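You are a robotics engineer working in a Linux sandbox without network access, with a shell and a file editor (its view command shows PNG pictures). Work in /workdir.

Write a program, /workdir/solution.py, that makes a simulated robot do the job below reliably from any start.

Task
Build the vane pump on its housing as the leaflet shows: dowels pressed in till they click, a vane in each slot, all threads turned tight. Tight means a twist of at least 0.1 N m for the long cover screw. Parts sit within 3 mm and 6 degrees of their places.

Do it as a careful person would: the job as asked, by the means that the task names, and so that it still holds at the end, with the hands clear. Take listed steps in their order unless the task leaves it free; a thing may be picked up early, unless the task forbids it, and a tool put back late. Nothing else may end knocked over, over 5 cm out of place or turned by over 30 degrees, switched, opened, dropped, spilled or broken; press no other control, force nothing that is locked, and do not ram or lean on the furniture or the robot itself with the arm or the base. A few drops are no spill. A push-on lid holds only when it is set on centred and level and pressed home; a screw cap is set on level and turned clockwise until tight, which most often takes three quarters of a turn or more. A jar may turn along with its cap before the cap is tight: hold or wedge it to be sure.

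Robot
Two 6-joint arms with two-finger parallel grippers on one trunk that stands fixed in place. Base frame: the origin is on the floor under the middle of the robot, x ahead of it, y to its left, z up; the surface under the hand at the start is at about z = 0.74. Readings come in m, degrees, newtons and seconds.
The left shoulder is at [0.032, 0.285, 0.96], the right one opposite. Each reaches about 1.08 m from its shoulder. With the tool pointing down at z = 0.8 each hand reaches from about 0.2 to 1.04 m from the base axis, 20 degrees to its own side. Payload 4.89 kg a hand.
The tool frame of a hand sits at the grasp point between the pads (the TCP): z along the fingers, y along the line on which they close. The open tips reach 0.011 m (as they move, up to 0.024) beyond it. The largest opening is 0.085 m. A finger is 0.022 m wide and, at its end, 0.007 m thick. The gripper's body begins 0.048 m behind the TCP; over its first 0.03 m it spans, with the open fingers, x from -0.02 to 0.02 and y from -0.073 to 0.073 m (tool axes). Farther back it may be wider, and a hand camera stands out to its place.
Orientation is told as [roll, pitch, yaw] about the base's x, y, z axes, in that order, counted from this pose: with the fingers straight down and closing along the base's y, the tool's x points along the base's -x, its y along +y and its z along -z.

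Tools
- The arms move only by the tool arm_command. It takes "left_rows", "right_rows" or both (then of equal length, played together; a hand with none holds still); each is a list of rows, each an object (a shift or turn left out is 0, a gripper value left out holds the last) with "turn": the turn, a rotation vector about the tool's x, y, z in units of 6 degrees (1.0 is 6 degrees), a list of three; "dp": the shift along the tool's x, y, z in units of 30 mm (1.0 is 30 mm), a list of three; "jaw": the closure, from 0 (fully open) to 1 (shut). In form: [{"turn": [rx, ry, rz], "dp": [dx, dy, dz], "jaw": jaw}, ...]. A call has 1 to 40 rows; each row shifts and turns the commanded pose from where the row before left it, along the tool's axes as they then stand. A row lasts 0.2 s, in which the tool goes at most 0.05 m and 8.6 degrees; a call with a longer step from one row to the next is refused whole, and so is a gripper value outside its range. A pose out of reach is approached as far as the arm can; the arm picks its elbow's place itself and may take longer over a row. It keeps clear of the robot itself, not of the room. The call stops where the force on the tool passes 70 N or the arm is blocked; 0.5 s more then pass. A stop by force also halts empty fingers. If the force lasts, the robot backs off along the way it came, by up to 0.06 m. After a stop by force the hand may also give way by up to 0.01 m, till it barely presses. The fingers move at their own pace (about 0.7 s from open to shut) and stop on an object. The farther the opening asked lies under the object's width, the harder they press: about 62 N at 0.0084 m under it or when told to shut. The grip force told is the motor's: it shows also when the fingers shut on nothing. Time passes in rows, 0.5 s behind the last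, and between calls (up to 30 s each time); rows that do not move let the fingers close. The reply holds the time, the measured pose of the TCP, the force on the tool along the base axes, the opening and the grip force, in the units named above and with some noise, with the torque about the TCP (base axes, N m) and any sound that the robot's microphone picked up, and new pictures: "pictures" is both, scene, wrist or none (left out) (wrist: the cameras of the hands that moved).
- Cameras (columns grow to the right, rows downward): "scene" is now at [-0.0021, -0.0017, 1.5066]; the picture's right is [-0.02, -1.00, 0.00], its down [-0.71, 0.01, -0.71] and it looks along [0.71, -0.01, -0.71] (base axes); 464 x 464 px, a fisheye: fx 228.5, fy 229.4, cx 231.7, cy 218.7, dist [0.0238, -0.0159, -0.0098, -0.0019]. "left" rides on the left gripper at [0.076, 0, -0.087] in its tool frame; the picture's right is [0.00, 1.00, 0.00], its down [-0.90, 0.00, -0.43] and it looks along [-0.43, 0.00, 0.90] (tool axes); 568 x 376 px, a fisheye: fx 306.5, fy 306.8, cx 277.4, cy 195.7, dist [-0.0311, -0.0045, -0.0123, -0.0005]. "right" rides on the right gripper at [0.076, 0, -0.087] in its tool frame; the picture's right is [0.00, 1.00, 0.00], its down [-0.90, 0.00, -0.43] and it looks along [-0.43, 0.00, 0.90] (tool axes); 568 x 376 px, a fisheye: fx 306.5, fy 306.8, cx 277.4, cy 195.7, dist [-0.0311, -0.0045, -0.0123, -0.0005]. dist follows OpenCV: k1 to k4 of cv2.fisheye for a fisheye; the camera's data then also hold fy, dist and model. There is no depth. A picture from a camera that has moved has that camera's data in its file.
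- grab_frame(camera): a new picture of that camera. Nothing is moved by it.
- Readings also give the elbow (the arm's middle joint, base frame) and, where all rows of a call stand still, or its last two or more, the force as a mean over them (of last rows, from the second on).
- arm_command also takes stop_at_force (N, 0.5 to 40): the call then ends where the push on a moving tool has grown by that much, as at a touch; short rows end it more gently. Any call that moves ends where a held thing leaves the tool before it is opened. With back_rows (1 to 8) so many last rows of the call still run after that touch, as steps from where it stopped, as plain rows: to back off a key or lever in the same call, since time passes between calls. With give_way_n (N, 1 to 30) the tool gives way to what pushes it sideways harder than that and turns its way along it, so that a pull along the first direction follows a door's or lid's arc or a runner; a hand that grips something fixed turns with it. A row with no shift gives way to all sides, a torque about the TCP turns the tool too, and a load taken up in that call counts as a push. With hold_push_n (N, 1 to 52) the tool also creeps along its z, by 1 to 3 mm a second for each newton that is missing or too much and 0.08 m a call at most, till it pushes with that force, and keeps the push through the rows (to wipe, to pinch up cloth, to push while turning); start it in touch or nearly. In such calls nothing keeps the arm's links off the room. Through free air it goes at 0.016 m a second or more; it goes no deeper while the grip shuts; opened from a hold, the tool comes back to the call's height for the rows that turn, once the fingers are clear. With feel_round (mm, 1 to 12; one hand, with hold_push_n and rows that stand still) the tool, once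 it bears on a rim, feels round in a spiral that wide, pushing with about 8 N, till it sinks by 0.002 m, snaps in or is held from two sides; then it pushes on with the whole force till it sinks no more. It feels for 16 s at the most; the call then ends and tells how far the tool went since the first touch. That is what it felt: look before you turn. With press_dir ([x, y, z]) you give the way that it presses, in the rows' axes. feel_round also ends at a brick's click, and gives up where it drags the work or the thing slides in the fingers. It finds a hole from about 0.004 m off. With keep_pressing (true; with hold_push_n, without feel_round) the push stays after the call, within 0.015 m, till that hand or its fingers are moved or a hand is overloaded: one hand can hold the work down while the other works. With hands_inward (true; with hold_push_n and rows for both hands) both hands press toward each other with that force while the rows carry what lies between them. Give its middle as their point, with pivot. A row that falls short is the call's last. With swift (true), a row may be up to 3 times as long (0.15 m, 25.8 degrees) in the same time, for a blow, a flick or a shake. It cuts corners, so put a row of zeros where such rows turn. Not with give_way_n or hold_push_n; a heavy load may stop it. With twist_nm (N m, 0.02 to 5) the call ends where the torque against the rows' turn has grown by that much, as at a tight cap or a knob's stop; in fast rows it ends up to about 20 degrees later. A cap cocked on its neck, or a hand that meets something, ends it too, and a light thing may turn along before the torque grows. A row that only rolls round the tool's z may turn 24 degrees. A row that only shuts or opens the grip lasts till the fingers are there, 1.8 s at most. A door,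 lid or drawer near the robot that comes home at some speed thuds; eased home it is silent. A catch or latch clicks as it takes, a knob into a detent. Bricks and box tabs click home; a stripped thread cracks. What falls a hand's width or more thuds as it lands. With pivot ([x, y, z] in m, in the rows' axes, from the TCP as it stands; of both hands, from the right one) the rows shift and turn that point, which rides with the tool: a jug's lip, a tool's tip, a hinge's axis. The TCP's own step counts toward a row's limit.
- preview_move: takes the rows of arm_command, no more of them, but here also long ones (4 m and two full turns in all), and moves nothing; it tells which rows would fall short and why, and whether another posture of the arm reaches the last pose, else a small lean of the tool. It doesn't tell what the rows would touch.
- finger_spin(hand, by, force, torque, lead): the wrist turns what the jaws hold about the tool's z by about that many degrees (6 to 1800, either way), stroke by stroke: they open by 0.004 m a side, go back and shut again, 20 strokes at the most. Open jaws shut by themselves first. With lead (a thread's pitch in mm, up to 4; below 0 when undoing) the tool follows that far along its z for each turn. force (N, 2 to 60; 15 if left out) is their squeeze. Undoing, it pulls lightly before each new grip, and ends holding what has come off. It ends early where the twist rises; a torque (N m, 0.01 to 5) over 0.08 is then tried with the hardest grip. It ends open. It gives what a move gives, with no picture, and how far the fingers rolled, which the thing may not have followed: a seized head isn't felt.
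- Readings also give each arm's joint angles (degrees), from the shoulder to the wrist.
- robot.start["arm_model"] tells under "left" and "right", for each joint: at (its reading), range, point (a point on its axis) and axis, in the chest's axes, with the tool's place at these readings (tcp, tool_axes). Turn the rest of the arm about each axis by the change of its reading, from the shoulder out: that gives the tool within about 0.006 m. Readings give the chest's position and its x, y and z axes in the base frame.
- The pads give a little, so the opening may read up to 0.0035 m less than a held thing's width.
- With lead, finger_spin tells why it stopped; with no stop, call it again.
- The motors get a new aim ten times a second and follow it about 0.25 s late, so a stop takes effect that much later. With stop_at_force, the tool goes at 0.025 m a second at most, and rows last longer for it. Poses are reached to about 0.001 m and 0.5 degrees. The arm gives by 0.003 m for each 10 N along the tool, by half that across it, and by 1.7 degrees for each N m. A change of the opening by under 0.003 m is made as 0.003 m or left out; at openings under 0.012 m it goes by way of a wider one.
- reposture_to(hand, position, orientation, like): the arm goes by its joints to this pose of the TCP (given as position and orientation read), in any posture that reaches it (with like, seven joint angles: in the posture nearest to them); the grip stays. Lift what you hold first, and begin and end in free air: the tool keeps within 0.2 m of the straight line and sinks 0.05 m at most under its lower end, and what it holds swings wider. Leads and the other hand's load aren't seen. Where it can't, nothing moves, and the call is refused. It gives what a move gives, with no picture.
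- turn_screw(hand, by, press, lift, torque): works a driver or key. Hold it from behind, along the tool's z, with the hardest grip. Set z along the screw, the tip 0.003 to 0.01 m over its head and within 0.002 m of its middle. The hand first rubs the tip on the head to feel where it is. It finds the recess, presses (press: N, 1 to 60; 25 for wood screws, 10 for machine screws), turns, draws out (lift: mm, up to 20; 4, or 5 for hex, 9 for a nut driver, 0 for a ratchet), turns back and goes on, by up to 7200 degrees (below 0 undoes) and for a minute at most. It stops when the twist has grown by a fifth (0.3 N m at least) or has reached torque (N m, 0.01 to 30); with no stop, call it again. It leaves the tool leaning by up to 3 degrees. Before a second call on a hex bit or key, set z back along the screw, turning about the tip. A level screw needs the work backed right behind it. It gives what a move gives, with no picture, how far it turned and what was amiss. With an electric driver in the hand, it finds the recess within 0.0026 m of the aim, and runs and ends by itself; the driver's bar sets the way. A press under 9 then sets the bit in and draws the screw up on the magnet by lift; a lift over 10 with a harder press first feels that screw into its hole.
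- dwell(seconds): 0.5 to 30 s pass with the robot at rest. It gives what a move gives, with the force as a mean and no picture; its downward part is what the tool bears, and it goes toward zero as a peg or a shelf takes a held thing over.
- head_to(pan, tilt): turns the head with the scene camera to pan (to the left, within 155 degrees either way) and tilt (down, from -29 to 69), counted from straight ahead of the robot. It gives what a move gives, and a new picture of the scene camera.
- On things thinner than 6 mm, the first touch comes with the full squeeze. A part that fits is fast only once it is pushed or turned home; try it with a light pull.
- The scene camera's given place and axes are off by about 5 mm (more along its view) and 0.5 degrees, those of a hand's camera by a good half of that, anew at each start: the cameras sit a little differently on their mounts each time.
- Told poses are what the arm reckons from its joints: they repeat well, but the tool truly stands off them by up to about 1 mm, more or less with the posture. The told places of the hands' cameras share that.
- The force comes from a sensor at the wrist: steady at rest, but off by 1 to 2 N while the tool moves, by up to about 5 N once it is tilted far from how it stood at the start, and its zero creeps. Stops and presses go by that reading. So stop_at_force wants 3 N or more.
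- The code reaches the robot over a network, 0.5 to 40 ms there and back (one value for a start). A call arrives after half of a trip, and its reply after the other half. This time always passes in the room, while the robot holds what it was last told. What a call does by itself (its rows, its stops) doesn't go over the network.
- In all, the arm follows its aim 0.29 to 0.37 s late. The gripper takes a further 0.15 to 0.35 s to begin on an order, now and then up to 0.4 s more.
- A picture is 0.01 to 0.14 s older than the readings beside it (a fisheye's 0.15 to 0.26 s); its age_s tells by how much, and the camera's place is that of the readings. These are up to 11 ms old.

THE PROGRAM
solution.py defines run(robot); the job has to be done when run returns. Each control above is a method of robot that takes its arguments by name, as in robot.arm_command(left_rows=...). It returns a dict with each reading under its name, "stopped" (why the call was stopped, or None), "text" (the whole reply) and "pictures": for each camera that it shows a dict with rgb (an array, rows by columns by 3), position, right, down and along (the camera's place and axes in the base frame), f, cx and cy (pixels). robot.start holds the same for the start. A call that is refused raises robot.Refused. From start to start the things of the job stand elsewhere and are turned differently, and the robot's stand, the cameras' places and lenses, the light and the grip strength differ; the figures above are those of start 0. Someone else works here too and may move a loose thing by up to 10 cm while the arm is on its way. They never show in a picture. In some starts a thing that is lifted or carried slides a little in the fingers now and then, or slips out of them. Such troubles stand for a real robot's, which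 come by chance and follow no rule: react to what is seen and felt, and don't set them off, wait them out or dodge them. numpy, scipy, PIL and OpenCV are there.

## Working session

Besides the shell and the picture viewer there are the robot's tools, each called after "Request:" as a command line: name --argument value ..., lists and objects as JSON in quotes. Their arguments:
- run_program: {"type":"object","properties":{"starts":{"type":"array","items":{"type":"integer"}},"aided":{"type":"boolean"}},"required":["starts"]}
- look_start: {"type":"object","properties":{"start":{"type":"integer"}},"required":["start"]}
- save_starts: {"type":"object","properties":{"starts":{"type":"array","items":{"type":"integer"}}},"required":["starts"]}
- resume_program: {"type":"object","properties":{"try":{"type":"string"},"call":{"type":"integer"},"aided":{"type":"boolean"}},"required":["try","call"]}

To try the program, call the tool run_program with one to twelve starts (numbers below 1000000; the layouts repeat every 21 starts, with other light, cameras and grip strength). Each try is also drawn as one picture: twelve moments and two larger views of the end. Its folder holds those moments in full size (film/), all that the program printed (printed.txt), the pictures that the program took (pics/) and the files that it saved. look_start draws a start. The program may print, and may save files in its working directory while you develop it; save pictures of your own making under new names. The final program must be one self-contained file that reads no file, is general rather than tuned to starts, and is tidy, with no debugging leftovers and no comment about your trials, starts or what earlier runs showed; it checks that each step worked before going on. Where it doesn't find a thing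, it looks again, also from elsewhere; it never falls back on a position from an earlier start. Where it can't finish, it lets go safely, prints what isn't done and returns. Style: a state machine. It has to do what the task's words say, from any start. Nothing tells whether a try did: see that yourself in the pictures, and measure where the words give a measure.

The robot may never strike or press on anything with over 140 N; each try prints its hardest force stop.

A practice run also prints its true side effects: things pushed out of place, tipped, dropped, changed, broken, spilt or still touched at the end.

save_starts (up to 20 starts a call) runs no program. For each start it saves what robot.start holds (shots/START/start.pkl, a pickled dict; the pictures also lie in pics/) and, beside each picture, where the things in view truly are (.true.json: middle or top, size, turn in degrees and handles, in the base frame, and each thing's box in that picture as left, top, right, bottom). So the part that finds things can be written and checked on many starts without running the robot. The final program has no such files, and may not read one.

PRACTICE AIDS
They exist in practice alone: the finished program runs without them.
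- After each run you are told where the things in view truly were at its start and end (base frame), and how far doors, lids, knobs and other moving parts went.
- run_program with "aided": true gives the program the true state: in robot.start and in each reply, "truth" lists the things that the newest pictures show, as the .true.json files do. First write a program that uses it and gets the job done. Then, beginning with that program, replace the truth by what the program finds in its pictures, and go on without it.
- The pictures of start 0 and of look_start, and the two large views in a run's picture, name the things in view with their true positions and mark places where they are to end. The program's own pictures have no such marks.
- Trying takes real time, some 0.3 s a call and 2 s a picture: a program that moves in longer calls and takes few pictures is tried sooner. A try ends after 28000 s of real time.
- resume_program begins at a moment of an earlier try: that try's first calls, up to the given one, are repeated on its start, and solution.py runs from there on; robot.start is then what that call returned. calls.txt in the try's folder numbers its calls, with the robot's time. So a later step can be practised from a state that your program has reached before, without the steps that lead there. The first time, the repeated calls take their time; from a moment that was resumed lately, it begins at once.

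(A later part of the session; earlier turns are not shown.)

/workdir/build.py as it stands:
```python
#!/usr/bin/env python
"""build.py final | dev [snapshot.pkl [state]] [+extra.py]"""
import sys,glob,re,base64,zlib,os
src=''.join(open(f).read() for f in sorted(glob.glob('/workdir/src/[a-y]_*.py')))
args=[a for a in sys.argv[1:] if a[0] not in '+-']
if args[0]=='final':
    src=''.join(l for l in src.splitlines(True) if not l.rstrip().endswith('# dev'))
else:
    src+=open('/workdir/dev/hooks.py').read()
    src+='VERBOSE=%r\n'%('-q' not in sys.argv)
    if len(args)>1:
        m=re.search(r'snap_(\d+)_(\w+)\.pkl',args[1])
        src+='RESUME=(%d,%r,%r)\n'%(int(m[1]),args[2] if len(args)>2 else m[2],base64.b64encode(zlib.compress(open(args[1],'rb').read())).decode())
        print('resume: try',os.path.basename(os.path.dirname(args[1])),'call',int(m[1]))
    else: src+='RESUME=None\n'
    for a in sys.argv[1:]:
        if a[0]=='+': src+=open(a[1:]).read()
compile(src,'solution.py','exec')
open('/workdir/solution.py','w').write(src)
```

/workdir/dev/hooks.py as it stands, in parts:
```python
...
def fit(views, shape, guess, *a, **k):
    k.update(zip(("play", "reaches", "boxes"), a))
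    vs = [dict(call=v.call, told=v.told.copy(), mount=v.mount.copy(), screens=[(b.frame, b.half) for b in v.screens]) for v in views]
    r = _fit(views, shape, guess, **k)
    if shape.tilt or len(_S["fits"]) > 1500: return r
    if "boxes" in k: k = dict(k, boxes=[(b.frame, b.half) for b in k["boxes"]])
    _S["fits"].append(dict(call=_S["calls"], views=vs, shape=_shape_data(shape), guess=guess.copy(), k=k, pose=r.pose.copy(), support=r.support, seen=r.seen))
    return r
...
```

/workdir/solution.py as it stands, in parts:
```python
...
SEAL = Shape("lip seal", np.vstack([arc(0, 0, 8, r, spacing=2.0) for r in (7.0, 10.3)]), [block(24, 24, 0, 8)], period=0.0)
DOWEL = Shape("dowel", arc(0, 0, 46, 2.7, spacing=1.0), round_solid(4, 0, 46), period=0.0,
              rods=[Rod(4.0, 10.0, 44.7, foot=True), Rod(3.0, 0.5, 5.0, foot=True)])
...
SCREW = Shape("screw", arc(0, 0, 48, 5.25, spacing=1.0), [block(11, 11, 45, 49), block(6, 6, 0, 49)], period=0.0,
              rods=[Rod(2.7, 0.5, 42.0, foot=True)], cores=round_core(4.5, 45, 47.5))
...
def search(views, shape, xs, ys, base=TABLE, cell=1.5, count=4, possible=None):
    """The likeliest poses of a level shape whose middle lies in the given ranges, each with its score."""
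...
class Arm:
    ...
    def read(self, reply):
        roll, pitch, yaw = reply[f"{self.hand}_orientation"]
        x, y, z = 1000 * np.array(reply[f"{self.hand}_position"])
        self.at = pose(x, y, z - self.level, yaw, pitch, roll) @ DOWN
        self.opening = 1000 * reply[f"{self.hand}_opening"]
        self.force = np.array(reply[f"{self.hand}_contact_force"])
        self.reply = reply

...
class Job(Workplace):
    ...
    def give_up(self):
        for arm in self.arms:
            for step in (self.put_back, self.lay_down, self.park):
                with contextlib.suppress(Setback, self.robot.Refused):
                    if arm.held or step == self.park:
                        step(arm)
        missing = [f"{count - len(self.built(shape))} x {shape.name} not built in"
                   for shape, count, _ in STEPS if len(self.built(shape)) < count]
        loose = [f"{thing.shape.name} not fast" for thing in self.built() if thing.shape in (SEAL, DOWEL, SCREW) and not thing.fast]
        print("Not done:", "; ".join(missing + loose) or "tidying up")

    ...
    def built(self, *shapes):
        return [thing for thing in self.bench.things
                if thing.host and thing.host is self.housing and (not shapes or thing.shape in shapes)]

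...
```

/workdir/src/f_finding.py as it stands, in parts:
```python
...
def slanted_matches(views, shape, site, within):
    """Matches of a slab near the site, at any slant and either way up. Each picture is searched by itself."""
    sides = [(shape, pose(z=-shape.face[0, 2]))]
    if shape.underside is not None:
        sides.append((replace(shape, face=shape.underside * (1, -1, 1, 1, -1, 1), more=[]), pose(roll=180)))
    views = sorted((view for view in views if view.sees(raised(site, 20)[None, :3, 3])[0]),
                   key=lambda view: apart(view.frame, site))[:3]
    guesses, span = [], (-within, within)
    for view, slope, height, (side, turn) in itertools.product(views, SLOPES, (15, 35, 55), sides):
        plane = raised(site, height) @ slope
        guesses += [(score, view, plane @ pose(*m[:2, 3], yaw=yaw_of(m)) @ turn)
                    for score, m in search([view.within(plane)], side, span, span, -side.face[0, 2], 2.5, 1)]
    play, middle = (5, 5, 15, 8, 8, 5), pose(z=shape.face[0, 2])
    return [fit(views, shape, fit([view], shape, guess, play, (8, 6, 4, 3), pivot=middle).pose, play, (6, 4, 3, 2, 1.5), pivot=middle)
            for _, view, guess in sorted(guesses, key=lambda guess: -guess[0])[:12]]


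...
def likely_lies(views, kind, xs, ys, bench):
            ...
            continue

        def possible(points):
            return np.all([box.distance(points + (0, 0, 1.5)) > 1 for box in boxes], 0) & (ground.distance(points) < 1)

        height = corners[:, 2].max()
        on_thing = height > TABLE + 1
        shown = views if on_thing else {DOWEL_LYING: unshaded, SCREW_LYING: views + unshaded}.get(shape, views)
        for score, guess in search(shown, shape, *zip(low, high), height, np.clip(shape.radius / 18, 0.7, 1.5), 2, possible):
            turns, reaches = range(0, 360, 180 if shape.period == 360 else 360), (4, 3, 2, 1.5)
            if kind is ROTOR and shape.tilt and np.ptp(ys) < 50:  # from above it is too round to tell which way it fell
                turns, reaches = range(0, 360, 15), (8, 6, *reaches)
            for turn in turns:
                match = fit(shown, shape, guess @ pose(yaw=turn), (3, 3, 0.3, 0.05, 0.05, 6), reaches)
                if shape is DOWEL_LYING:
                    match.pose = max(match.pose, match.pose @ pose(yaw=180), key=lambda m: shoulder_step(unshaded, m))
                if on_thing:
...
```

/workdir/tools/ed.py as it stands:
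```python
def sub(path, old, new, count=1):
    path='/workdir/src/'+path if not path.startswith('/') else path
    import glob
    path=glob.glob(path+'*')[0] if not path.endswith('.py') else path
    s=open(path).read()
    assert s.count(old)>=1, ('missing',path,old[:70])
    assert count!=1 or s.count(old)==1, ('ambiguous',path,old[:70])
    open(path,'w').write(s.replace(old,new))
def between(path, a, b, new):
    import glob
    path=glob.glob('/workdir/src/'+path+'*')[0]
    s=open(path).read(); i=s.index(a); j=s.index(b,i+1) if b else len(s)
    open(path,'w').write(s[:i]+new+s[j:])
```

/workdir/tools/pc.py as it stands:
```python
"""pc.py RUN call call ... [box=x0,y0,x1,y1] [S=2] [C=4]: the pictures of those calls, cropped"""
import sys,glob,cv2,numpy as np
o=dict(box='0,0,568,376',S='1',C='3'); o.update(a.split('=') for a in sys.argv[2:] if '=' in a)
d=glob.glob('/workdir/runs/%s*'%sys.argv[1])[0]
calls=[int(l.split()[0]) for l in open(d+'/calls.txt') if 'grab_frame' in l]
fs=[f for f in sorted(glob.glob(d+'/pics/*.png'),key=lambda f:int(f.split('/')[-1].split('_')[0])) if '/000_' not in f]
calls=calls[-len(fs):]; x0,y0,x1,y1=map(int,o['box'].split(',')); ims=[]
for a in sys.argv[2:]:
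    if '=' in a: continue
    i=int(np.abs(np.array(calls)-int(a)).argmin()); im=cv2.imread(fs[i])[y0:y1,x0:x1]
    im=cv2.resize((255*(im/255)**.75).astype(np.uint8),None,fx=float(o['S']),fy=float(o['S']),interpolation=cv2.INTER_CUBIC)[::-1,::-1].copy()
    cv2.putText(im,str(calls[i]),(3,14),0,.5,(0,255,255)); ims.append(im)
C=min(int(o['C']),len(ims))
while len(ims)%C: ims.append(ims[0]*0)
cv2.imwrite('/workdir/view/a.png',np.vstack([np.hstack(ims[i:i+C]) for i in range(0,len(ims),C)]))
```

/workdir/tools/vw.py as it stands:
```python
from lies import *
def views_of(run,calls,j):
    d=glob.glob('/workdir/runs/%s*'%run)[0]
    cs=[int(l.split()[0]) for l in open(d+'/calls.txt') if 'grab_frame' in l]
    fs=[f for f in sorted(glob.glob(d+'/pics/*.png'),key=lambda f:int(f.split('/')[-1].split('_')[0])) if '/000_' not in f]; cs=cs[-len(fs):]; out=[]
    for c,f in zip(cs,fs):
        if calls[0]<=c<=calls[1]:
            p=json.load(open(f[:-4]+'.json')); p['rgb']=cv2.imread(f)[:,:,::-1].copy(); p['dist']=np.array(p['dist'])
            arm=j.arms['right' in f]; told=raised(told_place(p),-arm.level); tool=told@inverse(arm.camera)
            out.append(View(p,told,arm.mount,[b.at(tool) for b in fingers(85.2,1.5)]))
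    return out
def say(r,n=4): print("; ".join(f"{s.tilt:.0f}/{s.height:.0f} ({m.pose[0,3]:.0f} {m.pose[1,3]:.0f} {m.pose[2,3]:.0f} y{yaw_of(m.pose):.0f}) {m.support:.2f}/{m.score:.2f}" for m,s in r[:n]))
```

Request:
resume_program --try "055_start11" --call 503 --aided true

```text
start 11: the program ran to its end; ended at 1090 s after 71 calls; force stops 0; side effects: none; picture: runs/060_start11/film.png
truly, at the start (base frame, m): vane pump housing middle [0.731, -0.108, 0.757], turned -117.0 degrees; lip seal middle [0.792, 0.333, 0.744], turned -141.0 degrees; bronze port plate middle [1.009, 0.376, 0.744], turned 129.0 degrees; cam ring middle [0.857, 0.079, 0.75], turned 14.0 degrees; slotted rotor middle [0.673, 0.081, 0.765], turned 91.0 degrees; carbon vane middle [0.84, -0.18, 0.754], turned 0.0 degrees; carbon vane middle [0.84, -0.22, 0.754], turned 0.0 degrees; carbon vane middle [0.84, -0.26, 0.754], turned 0.0 degrees; carbon vane middle [0.88, -0.22, 0.754], turned 0.0 degrees; carbon vane middle [0.88, -0.26, 0.754], turned 0.0 degrees; vane pump cover middle [0.697, -0.27, 0.752], turned -5.0 degrees; stepped dowel middle [0.87, 0.258, 0.776], turned -90.0 degrees; stepped dowel middle [0.87, 0.224, 0.776], turned -90.0 degrees; long cover screw middle [0.87, -0.33, 0.768], turned -90.0 degrees; long cover screw middle [0.87, -0.37, 0.768], turned -90.0 degrees; electric cross screwdriver middle [0.85, -0.471, 0.899], turned 0.0 degrees
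truly, at the end (base frame, m): vane pump housing middle [0.693, -0.061, 0.757], turned -92.0 degrees; bronze port plate middle [0.693, -0.061, 0.778], turned 88.0 degrees; cam ring middle [0.693, -0.061, 0.792], turned -92.0 degrees; slotted rotor middle [0.693, -0.061, 0.788], turned 87.0 degrees; carbon vane middle [0.68, -0.067, 0.792], turned 27.0 degrees; carbon vane middle [0.681, -0.053, 0.792], turned -33.0 degrees; carbon vane middle [0.692, -0.075, 0.792], turned 87.0 degrees; carbon vane middle [0.705, -0.068, 0.792], turned 147.0 degrees; carbon vane middle [0.707, -0.053, 0.792], turned 27.0 degrees; vane pump cover middle [0.693, -0.06, 0.814], turned 88.0 degrees; stepped dowel middle [0.675, -0.094, 0.787], turned -107.0 degrees; stepped dowel middle [0.71, -0.027, 0.787], turned -106.0 degrees; long cover screw middle [0.69, -0.024, 0.792], turned -79.0 degrees; long cover screw middle [0.695, -0.098, 0.792], turned -42.0 degrees; electric cross screwdriver middle [0.848, -0.472, 0.899], turned 0.0 degrees; way bar (green end pushed in: it drives in; red: o middle [0.849, -0.476, 0.848], slid to 0.005 (shut -0.005, open 0.005)
truly, parts that move: electric cross screwdriver shaft turns from 0 (shut) to 360 (open) degrees: 0 at the start, 0 to 0 on the way, 0 at the end; way bar (green end pushed in: it drives in; red: o slides from -5 (shut) to 5 (open) mm: 5 at the start, 5 to 5 on the way, 5 at the end
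The pump is built.
```

```bash
cd /workdir; grep -E "over|!!|==|\?\?" runs/060_start11/log.txt | cut -c1-130 | head -32
```

```text
 503 #-1  == set_screw  t=0 cpu=1
 519 #16     over [ 0.16 -0.3   5.9   0.1  -0.02 -0.1 ] F [0.6 0.8 0.4] open 10.8
 519 #16     over [ 0.16 -0.3   5.9   0.1  -0.02 -0.1 ] F [0.6 0.8 0.4] open 10.8
 522 #16  == set_screw  t=949 cpu=1
 535 #33     over [ 0.25 -0.22  6.1  -0.    0.    0.15] F [0.9 1.1 0.1] open 10.8
 535 #33     over [ 0.25 -0.22  6.1  -0.    0.    0.15] F [0.9 1.1 0.1] open 10.8
 538 #33  == tighten  t=977 cpu=2
 550 #55     ?? LEAN [-7.9  0.1 -0.5  0.1  2.2  0.1] 0.75 over 0.85
 553 #62     over [ 0.15 -1.32 -2.08 -0.7  -0.11  1.31] F [ 0.6  1.  -6.1] open 41.9
 554 #62  == tighten  t=1028 cpu=3
 562 #84     over [ 0.74 -1.25 -2.39 -0.4  -0.2   0.99] F [ 0.8  0.7 -5.7] open 41.9
 563 #84  == finish  t=1064 cpu=3
 570 #92     over [ 0.69 -0.91  0.2  -0.3   0.   -0.07] F [0.8 0.  3. ] open 41.9
 570 #92     over [ 0.69 -0.91  0.2  -0.3   0.   -0.07] F [0.8 0.  3. ] open 41.9
 574 #92  == done  t=1090 cpu=3
```

```bash
cd /workdir; ./build.py final; python -m pyflakes solution.py 2>&1 | head; awk 'length>125' solution.py | wc -l; awk 'length>130{print NR": "length}' solution.py | head -20; python - <<'E'
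import ast,re,collections
s=open('/workdir/solution.py').read(); t=ast.parse(s)
names=collections.Counter(re.findall(r'[A-Za-z_]\w*',s))
for n in ast.walk(t):
    if isinstance(n,(ast.FunctionDef,ast.ClassDef)) and names[n.name]<2: print('unused def',n.name)
    if isinstance(n,ast.Assign):
        for x in ast.walk(n.targets[0]):
            if isinstance(x,ast.Name) and names[x.id]<2: print('unused var',x.id)
    if isinstance(n,ast.AnnAssign) and names[n.target.id]<2: print('unused field',n.target.id)
    if isinstance(n,(ast.Import,ast.ImportFrom)):
        for a in n.names:
            if names[a.asname or a.name]<2: print('unused import',a.name)
    if isinstance(n,ast.FunctionDef):
        used=collections.Counter(x.id for x in ast.walk(n) if isinstance(x,ast.Name) and isinstance(x.ctx,ast.Load))
        for a in n.args.args:
            if a.arg!='self' and not used[a.arg]: print('unused arg',n.name,a.arg)
        for x in ast.walk(n):
            if isinstance(x,ast.Name) and isinstance(x.ctx,ast.Store) and not used[x.id] and x.id!='_': print('unused local',n.name,x.id)
E
grep -nE "trace\(|snapshot|show\(|# dev|score = 0" solution.py | head; sed -n 1,40p solution.py
```

```text
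python3.13: No module named pyflakes
10
1152: 134
1828: 132
unused local likely_lies score
unused def __post_init__
417:    def trace(self, edges, reach):
468:                uv, normal, found = view.trace(edges[seen], reach)
"""Builds the vane pump: finds the parts with the hand cameras, stacks them on the housing, tightens the screws.

Lengths are in mm and angles in degrees, in the robot's base frame. A pose is a 4 x 4 matrix. A part's own frame
has its origin in the middle of its underside and its x along its long side.
"""
import contextlib
import copy
import itertools
import re
from dataclasses import dataclass, field, replace

import cv2
import numpy as np
from scipy import fft
from scipy.optimize import least_squares, linear_sum_assignment
from scipy.spatial.transform import Rotation

TABLE = 740.0


class Setback(Exception):
    """A step did not work out; the job looks at the bench again and goes on from what it finds."""


# ---------------------------------------------------------------------------------------------------- geometry

def pose(x=0.0, y=0.0, z=0.0, yaw=0.0, pitch=0.0, roll=0.0):
    m = np.eye(4)
    m[:3, :3] = Rotation.from_euler("xyz", [roll, pitch, yaw], degrees=True).as_matrix()
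    m[:3, 3] = x, y, z
    return m


DOWN = pose(pitch=180.0)  # the tool with its fingers straight down, closing along y


def inverse(m):
    out = np.eye(4)
    out[:3, :3] = m[:3, :3].T
    out[:3, 3] = -m[:3, :3].T @ m[:3, 3]
```

```bash
cd /workdir; cat > /tmp/e5.py <<'E'
exec(open('/workdir/tools/ed.py').read())
import re
p='/workdir/src/f_finding.py'; s=open(p).read()
s=''.join(l for l in s.splitlines(True) if not re.search(r'\.score = \w+  # dev',l)); open(p,'w').write(s)
sub('f','for score, guess in search(shown, shape, *zip(low, high), height, np.clip(shape.radius / 18, 0.7, 1.5), 2, possible):','for _, guess in search(shown, shape, *zip(low, high), height, np.clip(shape.radius / 18, 0.7, 1.5), 2, possible):')
sub('f','''    return [fit(views, shape, fit([view], shape, guess, play, (8, 6, 4, 3), pivot=middle).pose, play, (6, 4, 3, 2, 1.5), pivot=middle)
            for _, view, guess in sorted(guesses, key=lambda guess: -guess[0])[:12]]
''','''    rough = [fit([view], shape, guess, play, (8, 6, 4, 3), pivot=middle)
             for _, view, guess in sorted(guesses, key=lambda guess: -guess[0])[:12]]
    return [fit(views, shape, match.pose, play, (6, 4, 3, 2, 1.5), pivot=middle) for match in rough]
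''')
sub('h','''        loose = [f"{thing.shape.name} not fast" for thing in self.built() if thing.shape in (SEAL, DOWEL, SCREW) and not thing.fast]
''','''        loose = [f"{thing.shape.name} not fast" for thing in self.built(SEAL, DOWEL, SCREW) if not thing.fast]
''')
E
python /tmp/e5.py 2>&1 | tail -1 | cut -c1-200; sed -i 's|/{m.score:.2f}||' tools/vw.py; grep -n "\.score" src/* dev/hooks.py | head; ./build.py final; awk 'length>125{print NR": "$0}' solution.py | cut -c1-140; cp solution.py final_061.py
```

```text
256:         super().__init__(f"toppled {upright.name}", face, [box.at(lie) for box in upright.solids], period, [], self.rods, cores)
1401:             tool = next((tool for orientation in orientations for tool in self.vantage(arm, m[:3, 3], orientation, spots)), None)
1516:         matches = [fit([view], DRIVER, guess, play, (4, 3, 2, 1.5), self.in_the_way(arm, driver), pivot) for guess in guesses]
1597:         goals = turned_alike(thing.shape, thing.host.pose @ thing.seat) if thing.host else self.handy_spots(thing, thing.shape)
1872:         for m in itertools.islice(self.vantage(arm, carry(self.housing.pose, (0, 0, shape.face[0, 2])), orientation, spots), 2):
1893:                 arm.move(pose(x + dx, (y + dy) * arm.side, TABLE + 305 - 1.4 * pitch, pitch=pitch) @ DOWN, opening=FULL_OPENING)
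1970:         return sorted((thing for thing in self.bench.things if thing.strayed), key=lambda thing: thing.shape.upright not in SLABS)
1985:             views, area = self.views_round(pose(*thing.pose[:2, 3], TABLE + kind.height), WIDE_LOOKS), around(thing.pose, 220.0)
```

Request:
run_program --starts '[50,51,52,53,54,55,56,57,58,59]'

```text
start 50: the program ran to its end; ended at 2211 s after 977 calls; force stops 0; side effects: none; picture: runs/061_start50/film.png
truly, at the start (base frame, m): vane pump housing middle [0.742, -0.147, 0.757], turned -7.0 degrees; lip seal middle [0.724, 0.215, 0.744], turned -96.0 degrees; bronze port plate middle [0.897, 0.126, 0.744], turned 113.0 degrees; cam ring middle [0.921, -0.039, 0.75], turned 58.0 degrees; slotted rotor middle [0.743, 0.15, 0.765], turned 85.0 degrees; carbon vane middle [0.84, -0.18, 0.754], turned 0.0 degrees; carbon vane middle [0.84, -0.22, 0.754], turned 0.0 degrees; carbon vane middle [0.84, -0.26, 0.754], turned 0.0 degrees; carbon vane middle [0.88, -0.18, 0.754], turned 0.0 degrees; carbon vane middle [0.88, -0.22, 0.754], turned 0.0 degrees; carbon vane middle [0.88, -0.26, 0.754], turned 0.0 degrees; vane pump cover middle [0.947, -0.184, 0.752], turned 63.0 degrees; stepped dowel middle [0.87, 0.258, 0.776], turned -90.0 degrees; stepped dowel middle [0.87, 0.224, 0.776], turned -90.0 degrees; long cover screw middle [0.87, -0.33, 0.768], turned -90.0 degrees; long cover screw middle [0.87, -0.37, 0.768], turned -90.0 degrees
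truly, at the end (base frame, m): vane pump housing middle [0.69, -0.05, 0.757], turned 90.0 degrees; bronze port plate middle [0.69, -0.05, 0.778], turned 90.0 degrees; cam ring middle [0.69, -0.05, 0.792], turned 90.0 degrees; slotted rotor middle [0.691, -0.05, 0.788], turned 91.0 degrees; carbon vane middle [0.678, -0.058, 0.792], turned 31.0 degrees; carbon vane middle [0.678, -0.043, 0.792], turned -29.0 degrees; carbon vane middle [0.691, -0.065, 0.792], turned 91.0 degrees; vane pump cover middle [0.691, -0.051, 0.814], turned 90.0 degrees; stepped dowel middle [0.706, -0.016, 0.787], turned -103.0 degrees; stepped dowel middle [0.674, -0.084, 0.787], turned -105.0 degrees; long cover screw middle [0.694, -0.087, 0.792], turned -81.0 degrees; long cover screw middle [0.686, -0.013, 0.792], turned -37.0 degrees; electric cross screwdriver middle [0.852, -0.47, 0.899], turned 0.0 degrees; way bar (green end pushed in: it drives in; red: o middle [0.851, -0.475, 0.848], slid to 0.005 (shut -0.005, open 0.005); electric cross screwdriver shaft middle [0.85, -0.47, 0.795], turned to -9003.6 degrees (shut 0.0, open 360.0)
truly, parts that move: electric cross screwdriver shaft turns from 0 (shut) to 360 (open) degrees: 0 at the start, -9003.6 to 0 on the way, -9003.6 at the end; way bar (green end pushed in: it drives in; red: o slides from -5 (shut) to 5 (open) mm: 5 at the start, 5 to 5 on the way, 5 at the end
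finish: the driver does not go in
recover: the driver does not go in
recover: the driver does not go in
recover: the driver does not go in
recover: the driver does not go in
recover: the driver does not go in
recover: the driver does not go in
Not done: tidying up

start 51: the program ran to its end; ended at 931 s after 490 calls; force stops 0; side effects: none; picture: runs/061_start51/film.png
truly, at the start (base frame, m): vane pump housing middle [0.779, -0.058, 0.757], turned -59.0 degrees; lip seal middle [0.773, 0.107, 0.744], turned -157.0 degrees; bronze port plate middle [0.917, 0.007, 0.744], turned 50.0 degrees; cam ring middle [0.834, 0.401, 0.75], turned -144.0 degrees; slotted rotor middle [1.014, 0.345, 0.765], turned -19.0 degrees; carbon vane middle [0.89, -0.18, 0.754], turned 0.0 degrees; carbon vane middle [0.89, -0.22, 0.754], turned 0.0 degrees; carbon vane middle [0.89, -0.26, 0.754], turned 0.0 degrees; carbon vane middle [0.93, -0.18, 0.754], turned 0.0 degrees; carbon vane middle [0.93, -0.22, 0.754], turned 0.0 degrees; carbon vane middle [0.93, -0.26, 0.754], turned 0.0 degrees; vane pump cover middle [0.779, -0.268, 0.752], turned 101.0 degrees; stepped dowel middle [0.92, 0.258, 0.776], turned -90.0 degrees; stepped dowel middle [0.92, 0.224, 0.776], turned -90.0 degrees; long cover screw middle [0.92, -0.33, 0.768], turned -90.0 degrees; long cover screw middle [0.92, -0.37, 0.768], turned -90.0 degrees
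truly, at the end (base frame, m): vane pump housing middle [0.74, -0.05, 0.757], turned -91.0 degrees; bronze port plate middle [0.74, -0.05, 0.778], turned 89.0 degrees; cam ring middle [0.74, -0.05, 0.792], turned 89.0 degrees; slotted rotor middle [0.74, -0.05, 0.788], turned -30.0 degrees; carbon vane middle [0.728, -0.057, 0.792], turned 30.0 degrees; carbon vane middle [0.727, -0.042, 0.792], turned -30.0 degrees; carbon vane middle [0.74, -0.064, 0.792], turned 90.0 degrees; carbon vane middle [0.74, -0.035, 0.792], turned -89.0 degrees; carbon vane middle [0.754, -0.057, 0.792], turned 150.0 degrees; carbon vane middle [0.754, -0.042, 0.792], turned 30.0 degrees; vane pump cover middle [0.74, -0.05, 0.814], turned -91.0 degrees; stepped dowel middle [0.723, -0.084, 0.787], turned -107.0 degrees; stepped dowel middle [0.757, -0.016, 0.787], turned -105.0 degrees; long cover screw middle [0.736, -0.013, 0.792], turned -82.0 degrees; long cover screw middle [0.743, -0.087, 0.792], turned -28.0 degrees; electric cross screwdriver middle [0.901, -0.468, 0.899], turned 0.0 degrees
truly, parts that move: way bar (green end pushed in: it drives in; red: o slides from -5 (shut) to 5 (open) mm: 5 at the start, 5 to 5 on the way, 5 at the end; electric cross screwdriver shaft turns from 0 (shut) to 360 (open) degrees: 0 at the start, 0 to 0 on the way, 0 at the end
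The pump is built.

start 52: the program ran to its end; ended at 799 s after 438 calls; force stops 0; side effects: none; picture: runs/061_start52/film.png
truly, at the start (base frame, m): vane pump housing middle [0.758, -0.033, 0.757], turned 12.0 degrees; lip seal middle [0.787, -0.132, 0.744], turned 159.0 degrees; bronze port plate middle [0.936, 0.002, 0.744], turned -148.0 degrees; cam ring middle [0.941, 0.126, 0.75], turned -100.0 degrees; slotted rotor middle [0.805, 0.276, 0.765], turned -153.0 degrees; carbon vane middle [0.89, -0.22, 0.754], turned 0.0 degrees; carbon vane middle [0.93, -0.18, 0.754], turned 0.0 degrees; carbon vane middle [0.93, -0.22, 0.754], turned 0.0 degrees; vane pump cover middle [0.74, -0.296, 0.752], turned 158.0 degrees; stepped dowel middle [0.92, 0.258, 0.776], turned -90.0 degrees; stepped dowel middle [0.92, 0.224, 0.776], turned -90.0 degrees; long cover screw middle [0.92, -0.33, 0.768], turned -90.0 degrees; long cover screw middle [0.92, -0.37, 0.768], turned -90.0 degrees; electric cross screwdriver middle [0.9, -0.471, 0.899], turned 0.0 degrees; way bar (green end pushed in: it drives in; red: o middle [0.9, -0.475, 0.848], slid to 0.005 (shut -0.005, open 0.005); electric cross screwdriver shaft middle [0.9, -0.47, 0.795], turned to 0.0 degrees (shut 0.0, open 360.0)
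truly, at the end (base frame, m): vane pump housing middle [0.73, -0.02, 0.757], turned 90.0 degrees; bronze port plate middle [0.73, -0.019, 0.778], turned -90.0 degrees; cam ring middle [0.73, -0.019, 0.792], turned -90.0 degrees; slotted rotor middle [0.73, -0.019, 0.788], turned -150.0 degrees; carbon vane middle [0.718, -0.012, 0.792], turned -30.0 degrees; carbon vane middle [0.73, -0.034, 0.792], turned 90.0 degrees; vane pump cover middle [0.73, -0.019, 0.814], turned -90.0 degrees; stepped dowel middle [0.714, -0.053, 0.787], turned -105.0 degrees; stepped dowel middle [0.746, 0.015, 0.787], turned -105.0 degrees; long cover screw middle [0.726, 0.017, 0.792], turned -70.0 degrees; long cover screw middle [0.734, -0.057, 0.792], turned -28.0 degrees; electric cross screwdriver middle [0.9, -0.468, 0.899], turned -1.0 degrees; way bar (green end pushed in: it drives in; red: o middle [0.9, -0.474, 0.849], slid to 0.005 (shut -0.005, open 0.005)
truly, parts that move: way bar (green end pushed in: it drives in; red: o slides from -5 (shut) to 5 (open) mm: 5 at the start, 5 to 5 on the way, 5 at the end; electric cross screwdriver shaft turns from 0 (shut) to 360 (open) degrees: 0 at the start, -4369.7 to 0 on the way, -4369.7 at the end
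The pump is built.

start 53: the program ran to its end; ended at 912 s after 487 calls; force stops 0; side effects: none; picture: runs/061_start53/film.png
truly, at the start (base frame, m): vane pump housing middle [0.732, -0.108, 0.757], turned -117.0 degrees; lip seal middle [0.792, 0.334, 0.744], turned -141.0 degrees; bronze port plate middle [1.008, 0.376, 0.744], turned 129.0 degrees; cam ring middle [0.857, 0.08, 0.75], turned 14.0 degrees; slotted rotor middle [0.673, 0.082, 0.765], turned 91.0 degrees; carbon vane middle [0.84, -0.18, 0.754], turned 0.0 degrees; carbon vane middle [0.84, -0.22, 0.754], turned 0.0 degrees; carbon vane middle [0.84, -0.26, 0.754], turned 0.0 degrees; carbon vane middle [0.88, -0.18, 0.754], turned 0.0 degrees; carbon vane middle [0.88, -0.22, 0.754], turned 0.0 degrees; carbon vane middle [0.88, -0.26, 0.754], turned 0.0 degrees; vane pump cover middle [0.697, -0.27, 0.752], turned -5.0 degrees; stepped dowel middle [0.87, 0.258, 0.776], turned -90.0 degrees; stepped dowel middle [0.87, 0.224, 0.776], turned -90.0 degrees; long cover screw middle [0.87, -0.33, 0.768], turned -90.0 degrees; long cover screw middle [0.87, -0.37, 0.768], turned -90.0 degrees
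truly, at the end (base frame, m): vane pump housing middle [0.691, -0.051, 0.757], turned -92.0 degrees; bronze port plate middle [0.691, -0.05, 0.778], turned 88.0 degrees; cam ring middle [0.691, -0.05, 0.792], turned -92.0 degrees; slotted rotor middle [0.691, -0.05, 0.788], turned 88.0 degrees; carbon vane middle [0.679, -0.057, 0.792], turned 28.0 degrees; carbon vane middle [0.679, -0.043, 0.792], turned -32.0 degrees; carbon vane middle [0.692, -0.035, 0.792], turned -92.0 degrees; carbon vane middle [0.704, -0.058, 0.792], turned 148.0 degrees; carbon vane middle [0.705, -0.043, 0.792], turned 29.0 degrees; vane pump cover middle [0.691, -0.05, 0.814], turned 88.0 degrees; stepped dowel middle [0.674, -0.084, 0.787], turned -105.0 degrees; stepped dowel middle [0.708, -0.017, 0.787], turned -106.0 degrees; long cover screw middle [0.688, -0.013, 0.792], turned -83.0 degrees; long cover screw middle [0.694, -0.088, 0.792], turned -40.0 degrees; electric cross screwdriver middle [0.85, -0.473, 0.899], turned 0.0 degrees; way bar (green end pushed in: it drives in; red: o middle [0.85, -0.476, 0.848], slid to 0.005 (shut -0.005, open 0.005)
truly, parts that move: way bar (green end pushed in: it drives in; red: o slides from -5 (shut) to 5 (open) mm: 5 at the start, 5 to 5 on the way, 5 at the end; electric cross screwdriver shaft turns from 0 (shut) to 360 (open) degrees: 0 at the start, 0 to 0 on the way, 0 at the end
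The pump is built.

start 54: the program ran to its end; ended at 1150 s after 563 calls; force stops 0; side effects: none; picture: runs/061_start54/film.png
truly, at the start (base frame, m): vane pump housing middle [0.771, 0.02, 0.757], turned -24.0 degrees; lip seal middle [0.998, -0.031, 0.744], turned 114.0 degrees; bronze port plate middle [0.757, 0.256, 0.744], turned 121.0 degrees; cam ring middle [0.929, 0.123, 0.75], turned -101.0 degrees; slotted rotor middle [1.007, 0.026, 0.765], turned 88.0 degrees; carbon vane middle [0.89, -0.08, 0.754], turned 0.0 degrees; carbon vane middle [0.89, -0.12, 0.754], turned 0.0 degrees; carbon vane middle [0.89, -0.16, 0.754], turned 0.0 degrees; carbon vane middle [0.93, -0.12, 0.754], turned 0.0 degrees; carbon vane middle [0.93, -0.16, 0.754], turned 0.0 degrees; vane pump cover middle [0.761, -0.145, 0.752], turned 46.0 degrees; stepped dowel middle [0.92, 0.358, 0.776], turned -90.0 degrees; stepped dowel middle [0.92, 0.324, 0.776], turned -90.0 degrees; long cover screw middle [0.92, -0.23, 0.768], turned -90.0 degrees; long cover screw middle [0.92, -0.27, 0.768], turned -90.0 degrees; electric cross screwdriver middle [0.9, -0.371, 0.899], turned 0.0 degrees
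truly, at the end (base frame, m): vane pump housing middle [0.721, -0.009, 0.757], turned -92.0 degrees; bronze port plate middle [0.721, -0.009, 0.778], turned 88.0 degrees; cam ring middle [0.721, -0.009, 0.792], turned 88.0 degrees; slotted rotor middle [0.721, -0.009, 0.788], turned 88.0 degrees; carbon vane middle [0.86, 0.06, 0.742], turned -60.0 degrees; vane pump cover middle [0.761, -0.145, 0.752], turned 46.0 degrees; stepped dowel middle [0.738, 0.024, 0.787], turned -123.0 degrees; long cover screw middle [0.92, -0.23, 0.768], turned -90.0 degrees; long cover screw middle [0.92, -0.27, 0.768], turned -90.0 degrees; electric cross screwdriver middle [0.9, -0.371, 0.899], turned 0.0 degrees; way bar (green end pushed in: it drives in; red: o middle [0.9, -0.376, 0.848], slid to 0.005 (shut -0.005, open 0.005)
truly, parts that move: way bar (green end pushed in: it drives in; red: o slides from -5 (shut) to 5 (open) mm: 5 at the start, 5 to 5 on the way, 5 at the end; electric cross screwdriver shaft turns from 0 (shut) to 360 (open) degrees: 0 at the start, 0 to 0 on the way, 0 at the end
set_vane: the vane has left the fingers
stand_up: the toppled vane is in the fingers' way
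stand_up: the toppled vane is in the fingers' way
stand_up: the toppled vane is in the fingers' way
stand_up: the toppled vane is in the fingers' way
stand_up: the toppled vane is in the fingers' way
stand_up: the toppled vane is in the fingers' way
Not done: 1 x vane not built in; 1 x cover not built in; 2 x screw not built in

start 55: the program ran to its end; ended at 947 s after 501 calls; force stops 0; side effects: none; picture: runs/061_start55/film.png
truly, at the start (base frame, m): vane pump housing middle [0.867, 0.086, 0.757], turned 19.0 degrees; lip seal middle [0.971, 0.268, 0.744], turned -131.0 degrees; bronze port plate middle [0.77, 0.242, 0.744], turned -76.0 degrees; cam ring middle [0.683, -0.036, 0.75], turned 62.0 degrees; slotted rotor middle [0.787, 0.39, 0.765], turned -170.0 degrees; carbon vane middle [0.84, -0.16, 0.754], turned 0.0 degrees; carbon vane middle [0.88, -0.16, 0.754], turned 0.0 degrees; vane pump cover middle [0.747, -0.206, 0.752], turned 148.0 degrees; stepped dowel middle [0.87, 0.358, 0.776], turned -90.0 degrees; stepped dowel middle [0.87, 0.324, 0.776], turned -90.0 degrees; long cover screw middle [0.87, -0.23, 0.768], turned -90.0 degrees; long cover screw middle [0.87, -0.27, 0.768], turned -90.0 degrees; electric cross screwdriver middle [0.85, -0.371, 0.899], turned 0.0 degrees; way bar (green end pushed in: it drives in; red: o middle [0.85, -0.376, 0.848], slid to 0.005 (shut -0.005, open 0.005); electric cross screwdriver shaft middle [0.85, -0.37, 0.795], turned to 0.0 degrees (shut 0.0, open 360.0)
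truly, at the end (base frame, m): vane pump housing middle [0.691, -0.049, 0.757], turned -92.0 degrees; bronze port plate middle [0.691, -0.049, 0.778], turned -92.0 degrees; cam ring middle [0.691, -0.049, 0.792], turned 88.0 degrees; slotted rotor middle [0.691, -0.049, 0.788], turned 149.0 degrees; carbon vane middle [0.679, -0.042, 0.792], turned -31.0 degrees; carbon vane middle [0.691, -0.064, 0.792], turned 88.0 degrees; carbon vane middle [0.705, -0.041, 0.792], turned 28.0 degrees; vane pump cover middle [0.691, -0.05, 0.814], turned -92.0 degrees; stepped dowel middle [0.708, -0.016, 0.787], turned -123.0 degrees; stepped dowel middle [0.674, -0.083, 0.787], turned -125.0 degrees; long cover screw middle [0.693, -0.086, 0.792], turned -101.0 degrees; long cover screw middle [0.688, -0.012, 0.792], turned -38.0 degrees; electric cross screwdriver middle [0.851, -0.372, 0.899], turned 0.0 degrees; way bar (green end pushed in: it drives in; red: o middle [0.851, -0.376, 0.848], slid to 0.005 (shut -0.005, open 0.005)
truly, parts that move: way bar (green end pushed in: it drives in; red: o slides from -5 (shut) to 5 (open) mm: 5 at the start, 5 to 5 on the way, 5 at the end; electric cross screwdriver shaft turns from 0 (shut) to 360 (open) degrees: 0 at the start, -4393 to 0 on the way, -4393 at the end
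calibrate: the port plate is not under the fingers
The pump is built.

start 56: the program ran to its end; ended at 886 s after 460 calls; force stops 0; side effects: none; picture: runs/061_start56/film.png
truly, at the start (base frame, m): vane pump housing middle [0.863, -0.022, 0.757], turned -91.0 degrees; lip seal middle [0.969, 0.159, 0.744], turned 130.0 degrees; bronze port plate middle [0.758, 0.085, 0.744], turned -176.0 degrees; cam ring middle [0.883, 0.129, 0.75], turned 92.0 degrees; slotted rotor middle [0.693, 0.286, 0.765], turned 47.0 degrees; carbon vane middle [0.84, -0.18, 0.754], turned 0.0 degrees; carbon vane middle [0.84, -0.22, 0.754], turned 0.0 degrees; carbon vane middle [0.84, -0.26, 0.754], turned 0.0 degrees; carbon vane middle [0.88, -0.22, 0.754], turned 0.0 degrees; carbon vane middle [0.88, -0.26, 0.754], turned 0.0 degrees; vane pump cover middle [0.681, -0.041, 0.752], turned 132.0 degrees; stepped dowel middle [0.87, 0.258, 0.776], turned -90.0 degrees; stepped dowel middle [0.87, 0.224, 0.776], turned -90.0 degrees; long cover screw middle [0.87, -0.33, 0.768], turned -90.0 degrees; long cover screw middle [0.87, -0.37, 0.768], turned -90.0 degrees; electric cross screwdriver middle [0.85, -0.471, 0.899], turned 0.0 degrees
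truly, at the end (base frame, m): vane pump housing middle [0.661, 0.09, 0.757], turned -91.0 degrees; bronze port plate middle [0.661, 0.09, 0.778], turned 89.0 degrees; cam ring middle [0.661, 0.09, 0.792], turned 89.0 degrees; vane pump cover middle [0.661, 0.091, 0.814], turned 89.0 degrees; stepped dowel middle [0.645, 0.056, 0.787], turned -105.0 degrees; stepped dowel middle [0.678, 0.124, 0.787], turned -90.0 degrees; long cover screw middle [0.658, 0.127, 0.792], turned -64.0 degrees; long cover screw middle [0.665, 0.053, 0.792], turned -37.0 degrees; electric cross screwdriver middle [0.853, -0.472, 0.899], turned 1.0 degrees; way bar (green end pushed in: it drives in; red: o middle [0.852, -0.476, 0.848], slid to 0.005 (shut -0.005, open 0.005)
truly, parts that move: way bar (green end pushed in: it drives in; red: o slides from -5 (shut) to 5 (open) mm: 5 at the start, 5 to 5 on the way, 5 at the end; electric cross screwdriver shaft turns from 0 (shut) to 360 (open) degrees: 0 at the start, -4484.5 to 0 on the way, -4484.5 at the end
The pump is built.

start 57: the program ran to its end; ended at 877 s after 472 calls; force stops 0; side effects: none; picture: runs/061_start57/film.png
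truly, at the start (base frame, m): vane pump housing middle [0.921, -0.104, 0.757], turned 18.0 degrees; lip seal middle [0.732, -0.165, 0.744], turned 106.0 degrees; bronze port plate middle [0.773, 0.049, 0.744], turned 25.0 degrees; cam ring middle [0.764, 0.21, 0.75], turned -27.0 degrees; slotted rotor middle [0.926, 0.03, 0.765], turned 84.0 degrees; carbon vane middle [0.84, -0.18, 0.754], turned 0.0 degrees; carbon vane middle [0.84, -0.22, 0.754], turned 0.0 degrees; carbon vane middle [0.84, -0.26, 0.754], turned 0.0 degrees; carbon vane middle [0.88, -0.18, 0.754], turned 0.0 degrees; carbon vane middle [0.88, -0.22, 0.754], turned 0.0 degrees; carbon vane middle [0.88, -0.26, 0.754], turned 0.0 degrees; vane pump cover middle [0.991, -0.338, 0.752], turned -66.0 degrees; stepped dowel middle [0.87, 0.258, 0.776], turned -90.0 degrees; stepped dowel middle [0.87, 0.224, 0.776], turned -90.0 degrees; long cover screw middle [0.87, -0.33, 0.768], turned -90.0 degrees; long cover screw middle [0.87, -0.37, 0.768], turned -90.0 degrees
truly, at the end (base frame, m): vane pump housing middle [0.672, -0.052, 0.757], turned 88.0 degrees; bronze port plate middle [0.672, -0.052, 0.778], turned 88.0 degrees; cam ring middle [0.672, -0.052, 0.792], turned -92.0 degrees; slotted rotor middle [0.672, -0.051, 0.788], turned 88.0 degrees; carbon vane middle [0.659, -0.058, 0.792], turned 29.0 degrees; carbon vane middle [0.66, -0.044, 0.792], turned -32.0 degrees; carbon vane middle [0.672, -0.066, 0.792], turned 88.0 degrees; carbon vane middle [0.684, -0.059, 0.792], turned 148.0 degrees; vane pump cover middle [0.672, -0.051, 0.814], turned 88.0 degrees; stepped dowel middle [0.655, -0.085, 0.787], turned -106.0 degrees; stepped dowel middle [0.689, -0.018, 0.787],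 turned -105.0 degrees; long cover screw middle [0.669, -0.015, 0.792], turned -84.0 degrees; long cover screw middle [0.675, -0.089, 0.792], turned -42.0 degrees; electric cross screwdriver middle [0.853, -0.473, 0.899], turned 0.0 degrees; way bar (green end pushed in: it drives in; red: o middle [0.852, -0.477, 0.848], slid to 0.005 (shut -0.005, open 0.005); electric cross screwdriver shaft middle [0.85, -0.47, 0.795], turned to -4382.7 degrees (shut 0.0, open 360.0)
truly, parts that move: way bar (green end pushed in: it drives in; red: o slides from -5 (shut) to 5 (open) mm: 5 at the start, 5 to 5 on the way, 5 at the end; electric cross screwdriver shaft turns from 0 (shut) to 360 (open) degrees: 0 at the start, -4382.7 to 0 on the way, -4382.7 at the end
The pump is built.

start 58: the program ran to its end; ended at 2287 s after 1023 calls; force stops 0; side effects: none; picture: runs/061_start58/film.png
truly, at the start (base frame, m): vane pump housing middle [0.754, 0.236, 0.757], turned -174.0 degrees; lip seal middle [0.855, -0.048, 0.744], turned -122.0 degrees; bronze port plate middle [0.756, -0.101, 0.744], turned -178.0 degrees; cam ring middle [0.903, 0.059, 0.75], turned 90.0 degrees; slotted rotor middle [1.016, 0.204, 0.765], turned -18.0 degrees; carbon vane middle [0.84, -0.18, 0.754], turned 0.0 degrees; carbon vane middle [0.84, -0.22, 0.754], turned 0.0 degrees; carbon vane middle [0.84, -0.26, 0.754], turned 0.0 degrees; carbon vane middle [0.88, -0.18, 0.754], turned 0.0 degrees; carbon vane middle [0.88, -0.22, 0.754], turned 0.0 degrees; carbon vane middle [0.88, -0.26, 0.754], turned 0.0 degrees; vane pump cover middle [0.763, -0.324, 0.752], turned -152.0 degrees; stepped dowel middle [0.87, 0.258, 0.776], turned -90.0 degrees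; stepped dowel middle [0.87, 0.224, 0.776], turned -90.0 degrees; long cover screw middle [0.87, -0.33, 0.768], turned -90.0 degrees; long cover screw middle [0.87, -0.37, 0.768], turned -90.0 degrees
truly, at the end (base frame, m): vane pump housing middle [0.69, 0.042, 0.757], turned 91.0 degrees; bronze port plate middle [0.69, 0.042, 0.778], turned -89.0 degrees; cam ring middle [0.691, 0.042, 0.792], turned 90.0 degrees; slotted rotor middle [0.691, 0.042, 0.788], turned -29.0 degrees; carbon vane middle [0.678, 0.035, 0.792], turned 30.0 degrees; carbon vane middle [0.678, 0.049, 0.792], turned -29.0 degrees; carbon vane middle [0.691, 0.028, 0.792], turned 90.0 degrees; carbon vane middle [0.704, 0.035, 0.792], turned 151.0 degrees; vane pump cover middle [0.691, 0.041, 0.814], turned -90.0 degrees; stepped dowel middle [0.706, 0.076, 0.787], turned -105.0 degrees; stepped dowel middle [0.675, 0.008, 0.787], turned -105.0 degrees; long cover screw middle [0.695, 0.005, 0.792], turned -79.0 degrees; long cover screw middle [0.686, 0.079, 0.792], turned -37.0 degrees; electric cross screwdriver middle [0.848, -0.471, 0.899], turned 0.0 degrees; way bar (green end pushed in: it drives in; red: o middle [0.849, -0.476, 0.848], slid to 0.005 (shut -0.005, open 0.005); electric cross screwdriver shaft middle [0.85, -0.47, 0.795], turned to -10232.3 degrees (shut 0.0, open 360.0)
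truly, parts that move: way bar (green end pushed in: it drives in; red: o slides from -5 (shut) to 5 (open) mm: 5 at the start, 5 to 5 on the way, 5 at the end; electric cross screwdriver shaft turns from 0 (shut) to 360 (open) degrees: 0 at the start, -10232.3 to 0 on the way, -10232.3 at the end
set_vane: the vane has left the fingers
finish: the driver does not go in
recover: the driver does not go in
recover: the driver does not go in
recover: the driver does not go in
recover: the driver does not go in
recover: the driver does not go in
recover: the driver does not go in
Not done: tidying up

start 59: the program ran to its end; ended at 1004 s after 526 calls; force stops 0; side effects: none; picture: runs/061_start59/film.png
truly, at the start (base frame, m): vane pump housing middle [0.736, -0.081, 0.757], turned -99.0 degrees; lip seal middle [0.892, 0.009, 0.744], turned 95.0 degrees; bronze port plate middle [0.918, 0.142, 0.744], turned -111.0 degrees; cam ring middle [0.705, 0.281, 0.75], turned -128.0 degrees; slotted rotor middle [0.849, 0.101, 0.765], turned 129.0 degrees; carbon vane middle [0.84, -0.08, 0.754], turned 0.0 degrees; carbon vane middle [0.84, -0.12, 0.754], turned 0.0 degrees; carbon vane middle [0.84, -0.16, 0.754], turned 0.0 degrees; carbon vane middle [0.88, -0.12, 0.754], turned 0.0 degrees; carbon vane middle [0.88, -0.16, 0.754], turned 0.0 degrees; vane pump cover middle [0.742, 0.172, 0.752], turned 7.0 degrees; stepped dowel middle [0.87, 0.358, 0.776], turned -90.0 degrees; stepped dowel middle [0.87, 0.324, 0.776], turned -90.0 degrees; long cover screw middle [0.87, -0.23, 0.768], turned -90.0 degrees; long cover screw middle [0.87, -0.27, 0.768], turned -90.0 degrees; electric cross screwdriver middle [0.85, -0.371, 0.899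], turned 0.0 degrees
truly, at the end (base frame, m): vane pump housing middle [0.736, -0.083, 0.757], turned -100.0 degrees; bronze port plate middle [0.736, -0.083, 0.778], turned 80.0 degrees; cam ring middle [0.736, -0.083, 0.792], turned 80.0 degrees; vane pump cover middle [0.736, -0.082, 0.814], turned -100.0 degrees; long cover screw middle [0.739, -0.046, 0.792], turned -100.0 degrees; long cover screw middle [0.734, -0.121, 0.792], turned -43.0 degrees; electric cross screwdriver middle [0.849, -0.369, 0.899], turned 1.0 degrees; way bar (green end pushed in: it drives in; red: o middle [0.849, -0.374, 0.849], slid to 0.005 (shut -0.005, open 0.005); electric cross screwdriver shaft middle [0.849, -0.369, 0.795], turned to -4480.5 degrees (shut 0.0, open 360.0)
truly, parts that move: way bar (green end pushed in: it drives in; red: o slides from -5 (shut) to 5 (open) mm: 5 at the start, 5 to 5 on the way, 5 at the end; electric cross screwdriver shaft turns from 0 (shut) to 360 (open) degrees: 0 at the start, -4480.5 to 0 on the way, -4480.5 at the end
move_housing: the housing is out of reach
move_housing: the housing is out of reach
The pump is built.
```

```bash
cd /workdir; ls runs/061_start54/; grep -c . runs/061_start54/calls.txt; grep grab_frame runs/061_start54/calls.txt | tail -32 | awk '{printf "%s ",$1}'; echo; sed -n '455,500p' runs/061_start54/calls.txt | awk '{printf "%s:%s ",$1,substr($4,1,4)}'; echo; OMP_NUM_THREADS=1 python tools/pc.py 061_start54 440 446 450 452 552 554 C=3 S=0.9
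```

```text
calls.txt
film
film.png
pics
printed.txt
solution.py
563
480 482 485 487 489 491 493 495 498 500 502 508 510 512 514 516 518 525 527 529 531 533 535 538 540 542 544 546 548 551 553 555 
455:grab 456:arm_ 457:grab 458:arm_ 459:grab 460:arm_ 461:grab 462:arm_ 463:grab 464:arm_ 465:arm_ 466:arm_ 467:arm_ 468:arm_ 469:arm_ 470:arm_ 471:arm_ 472:grab 473:arm_ 474:grab 475:arm_ 476:grab 477:arm_ 478:grab 479:arm_ 480:grab 481:arm_ 482:grab 483:arm_ 484:arm_ 485:grab 486:arm_ 487:grab 488:arm_ 489:grab 490:arm_ 491:grab 492:arm_ 493:grab 494:arm_ 495:grab 496:arm_ 497:arm_ 498:grab 499:arm_ 500:grab 
```

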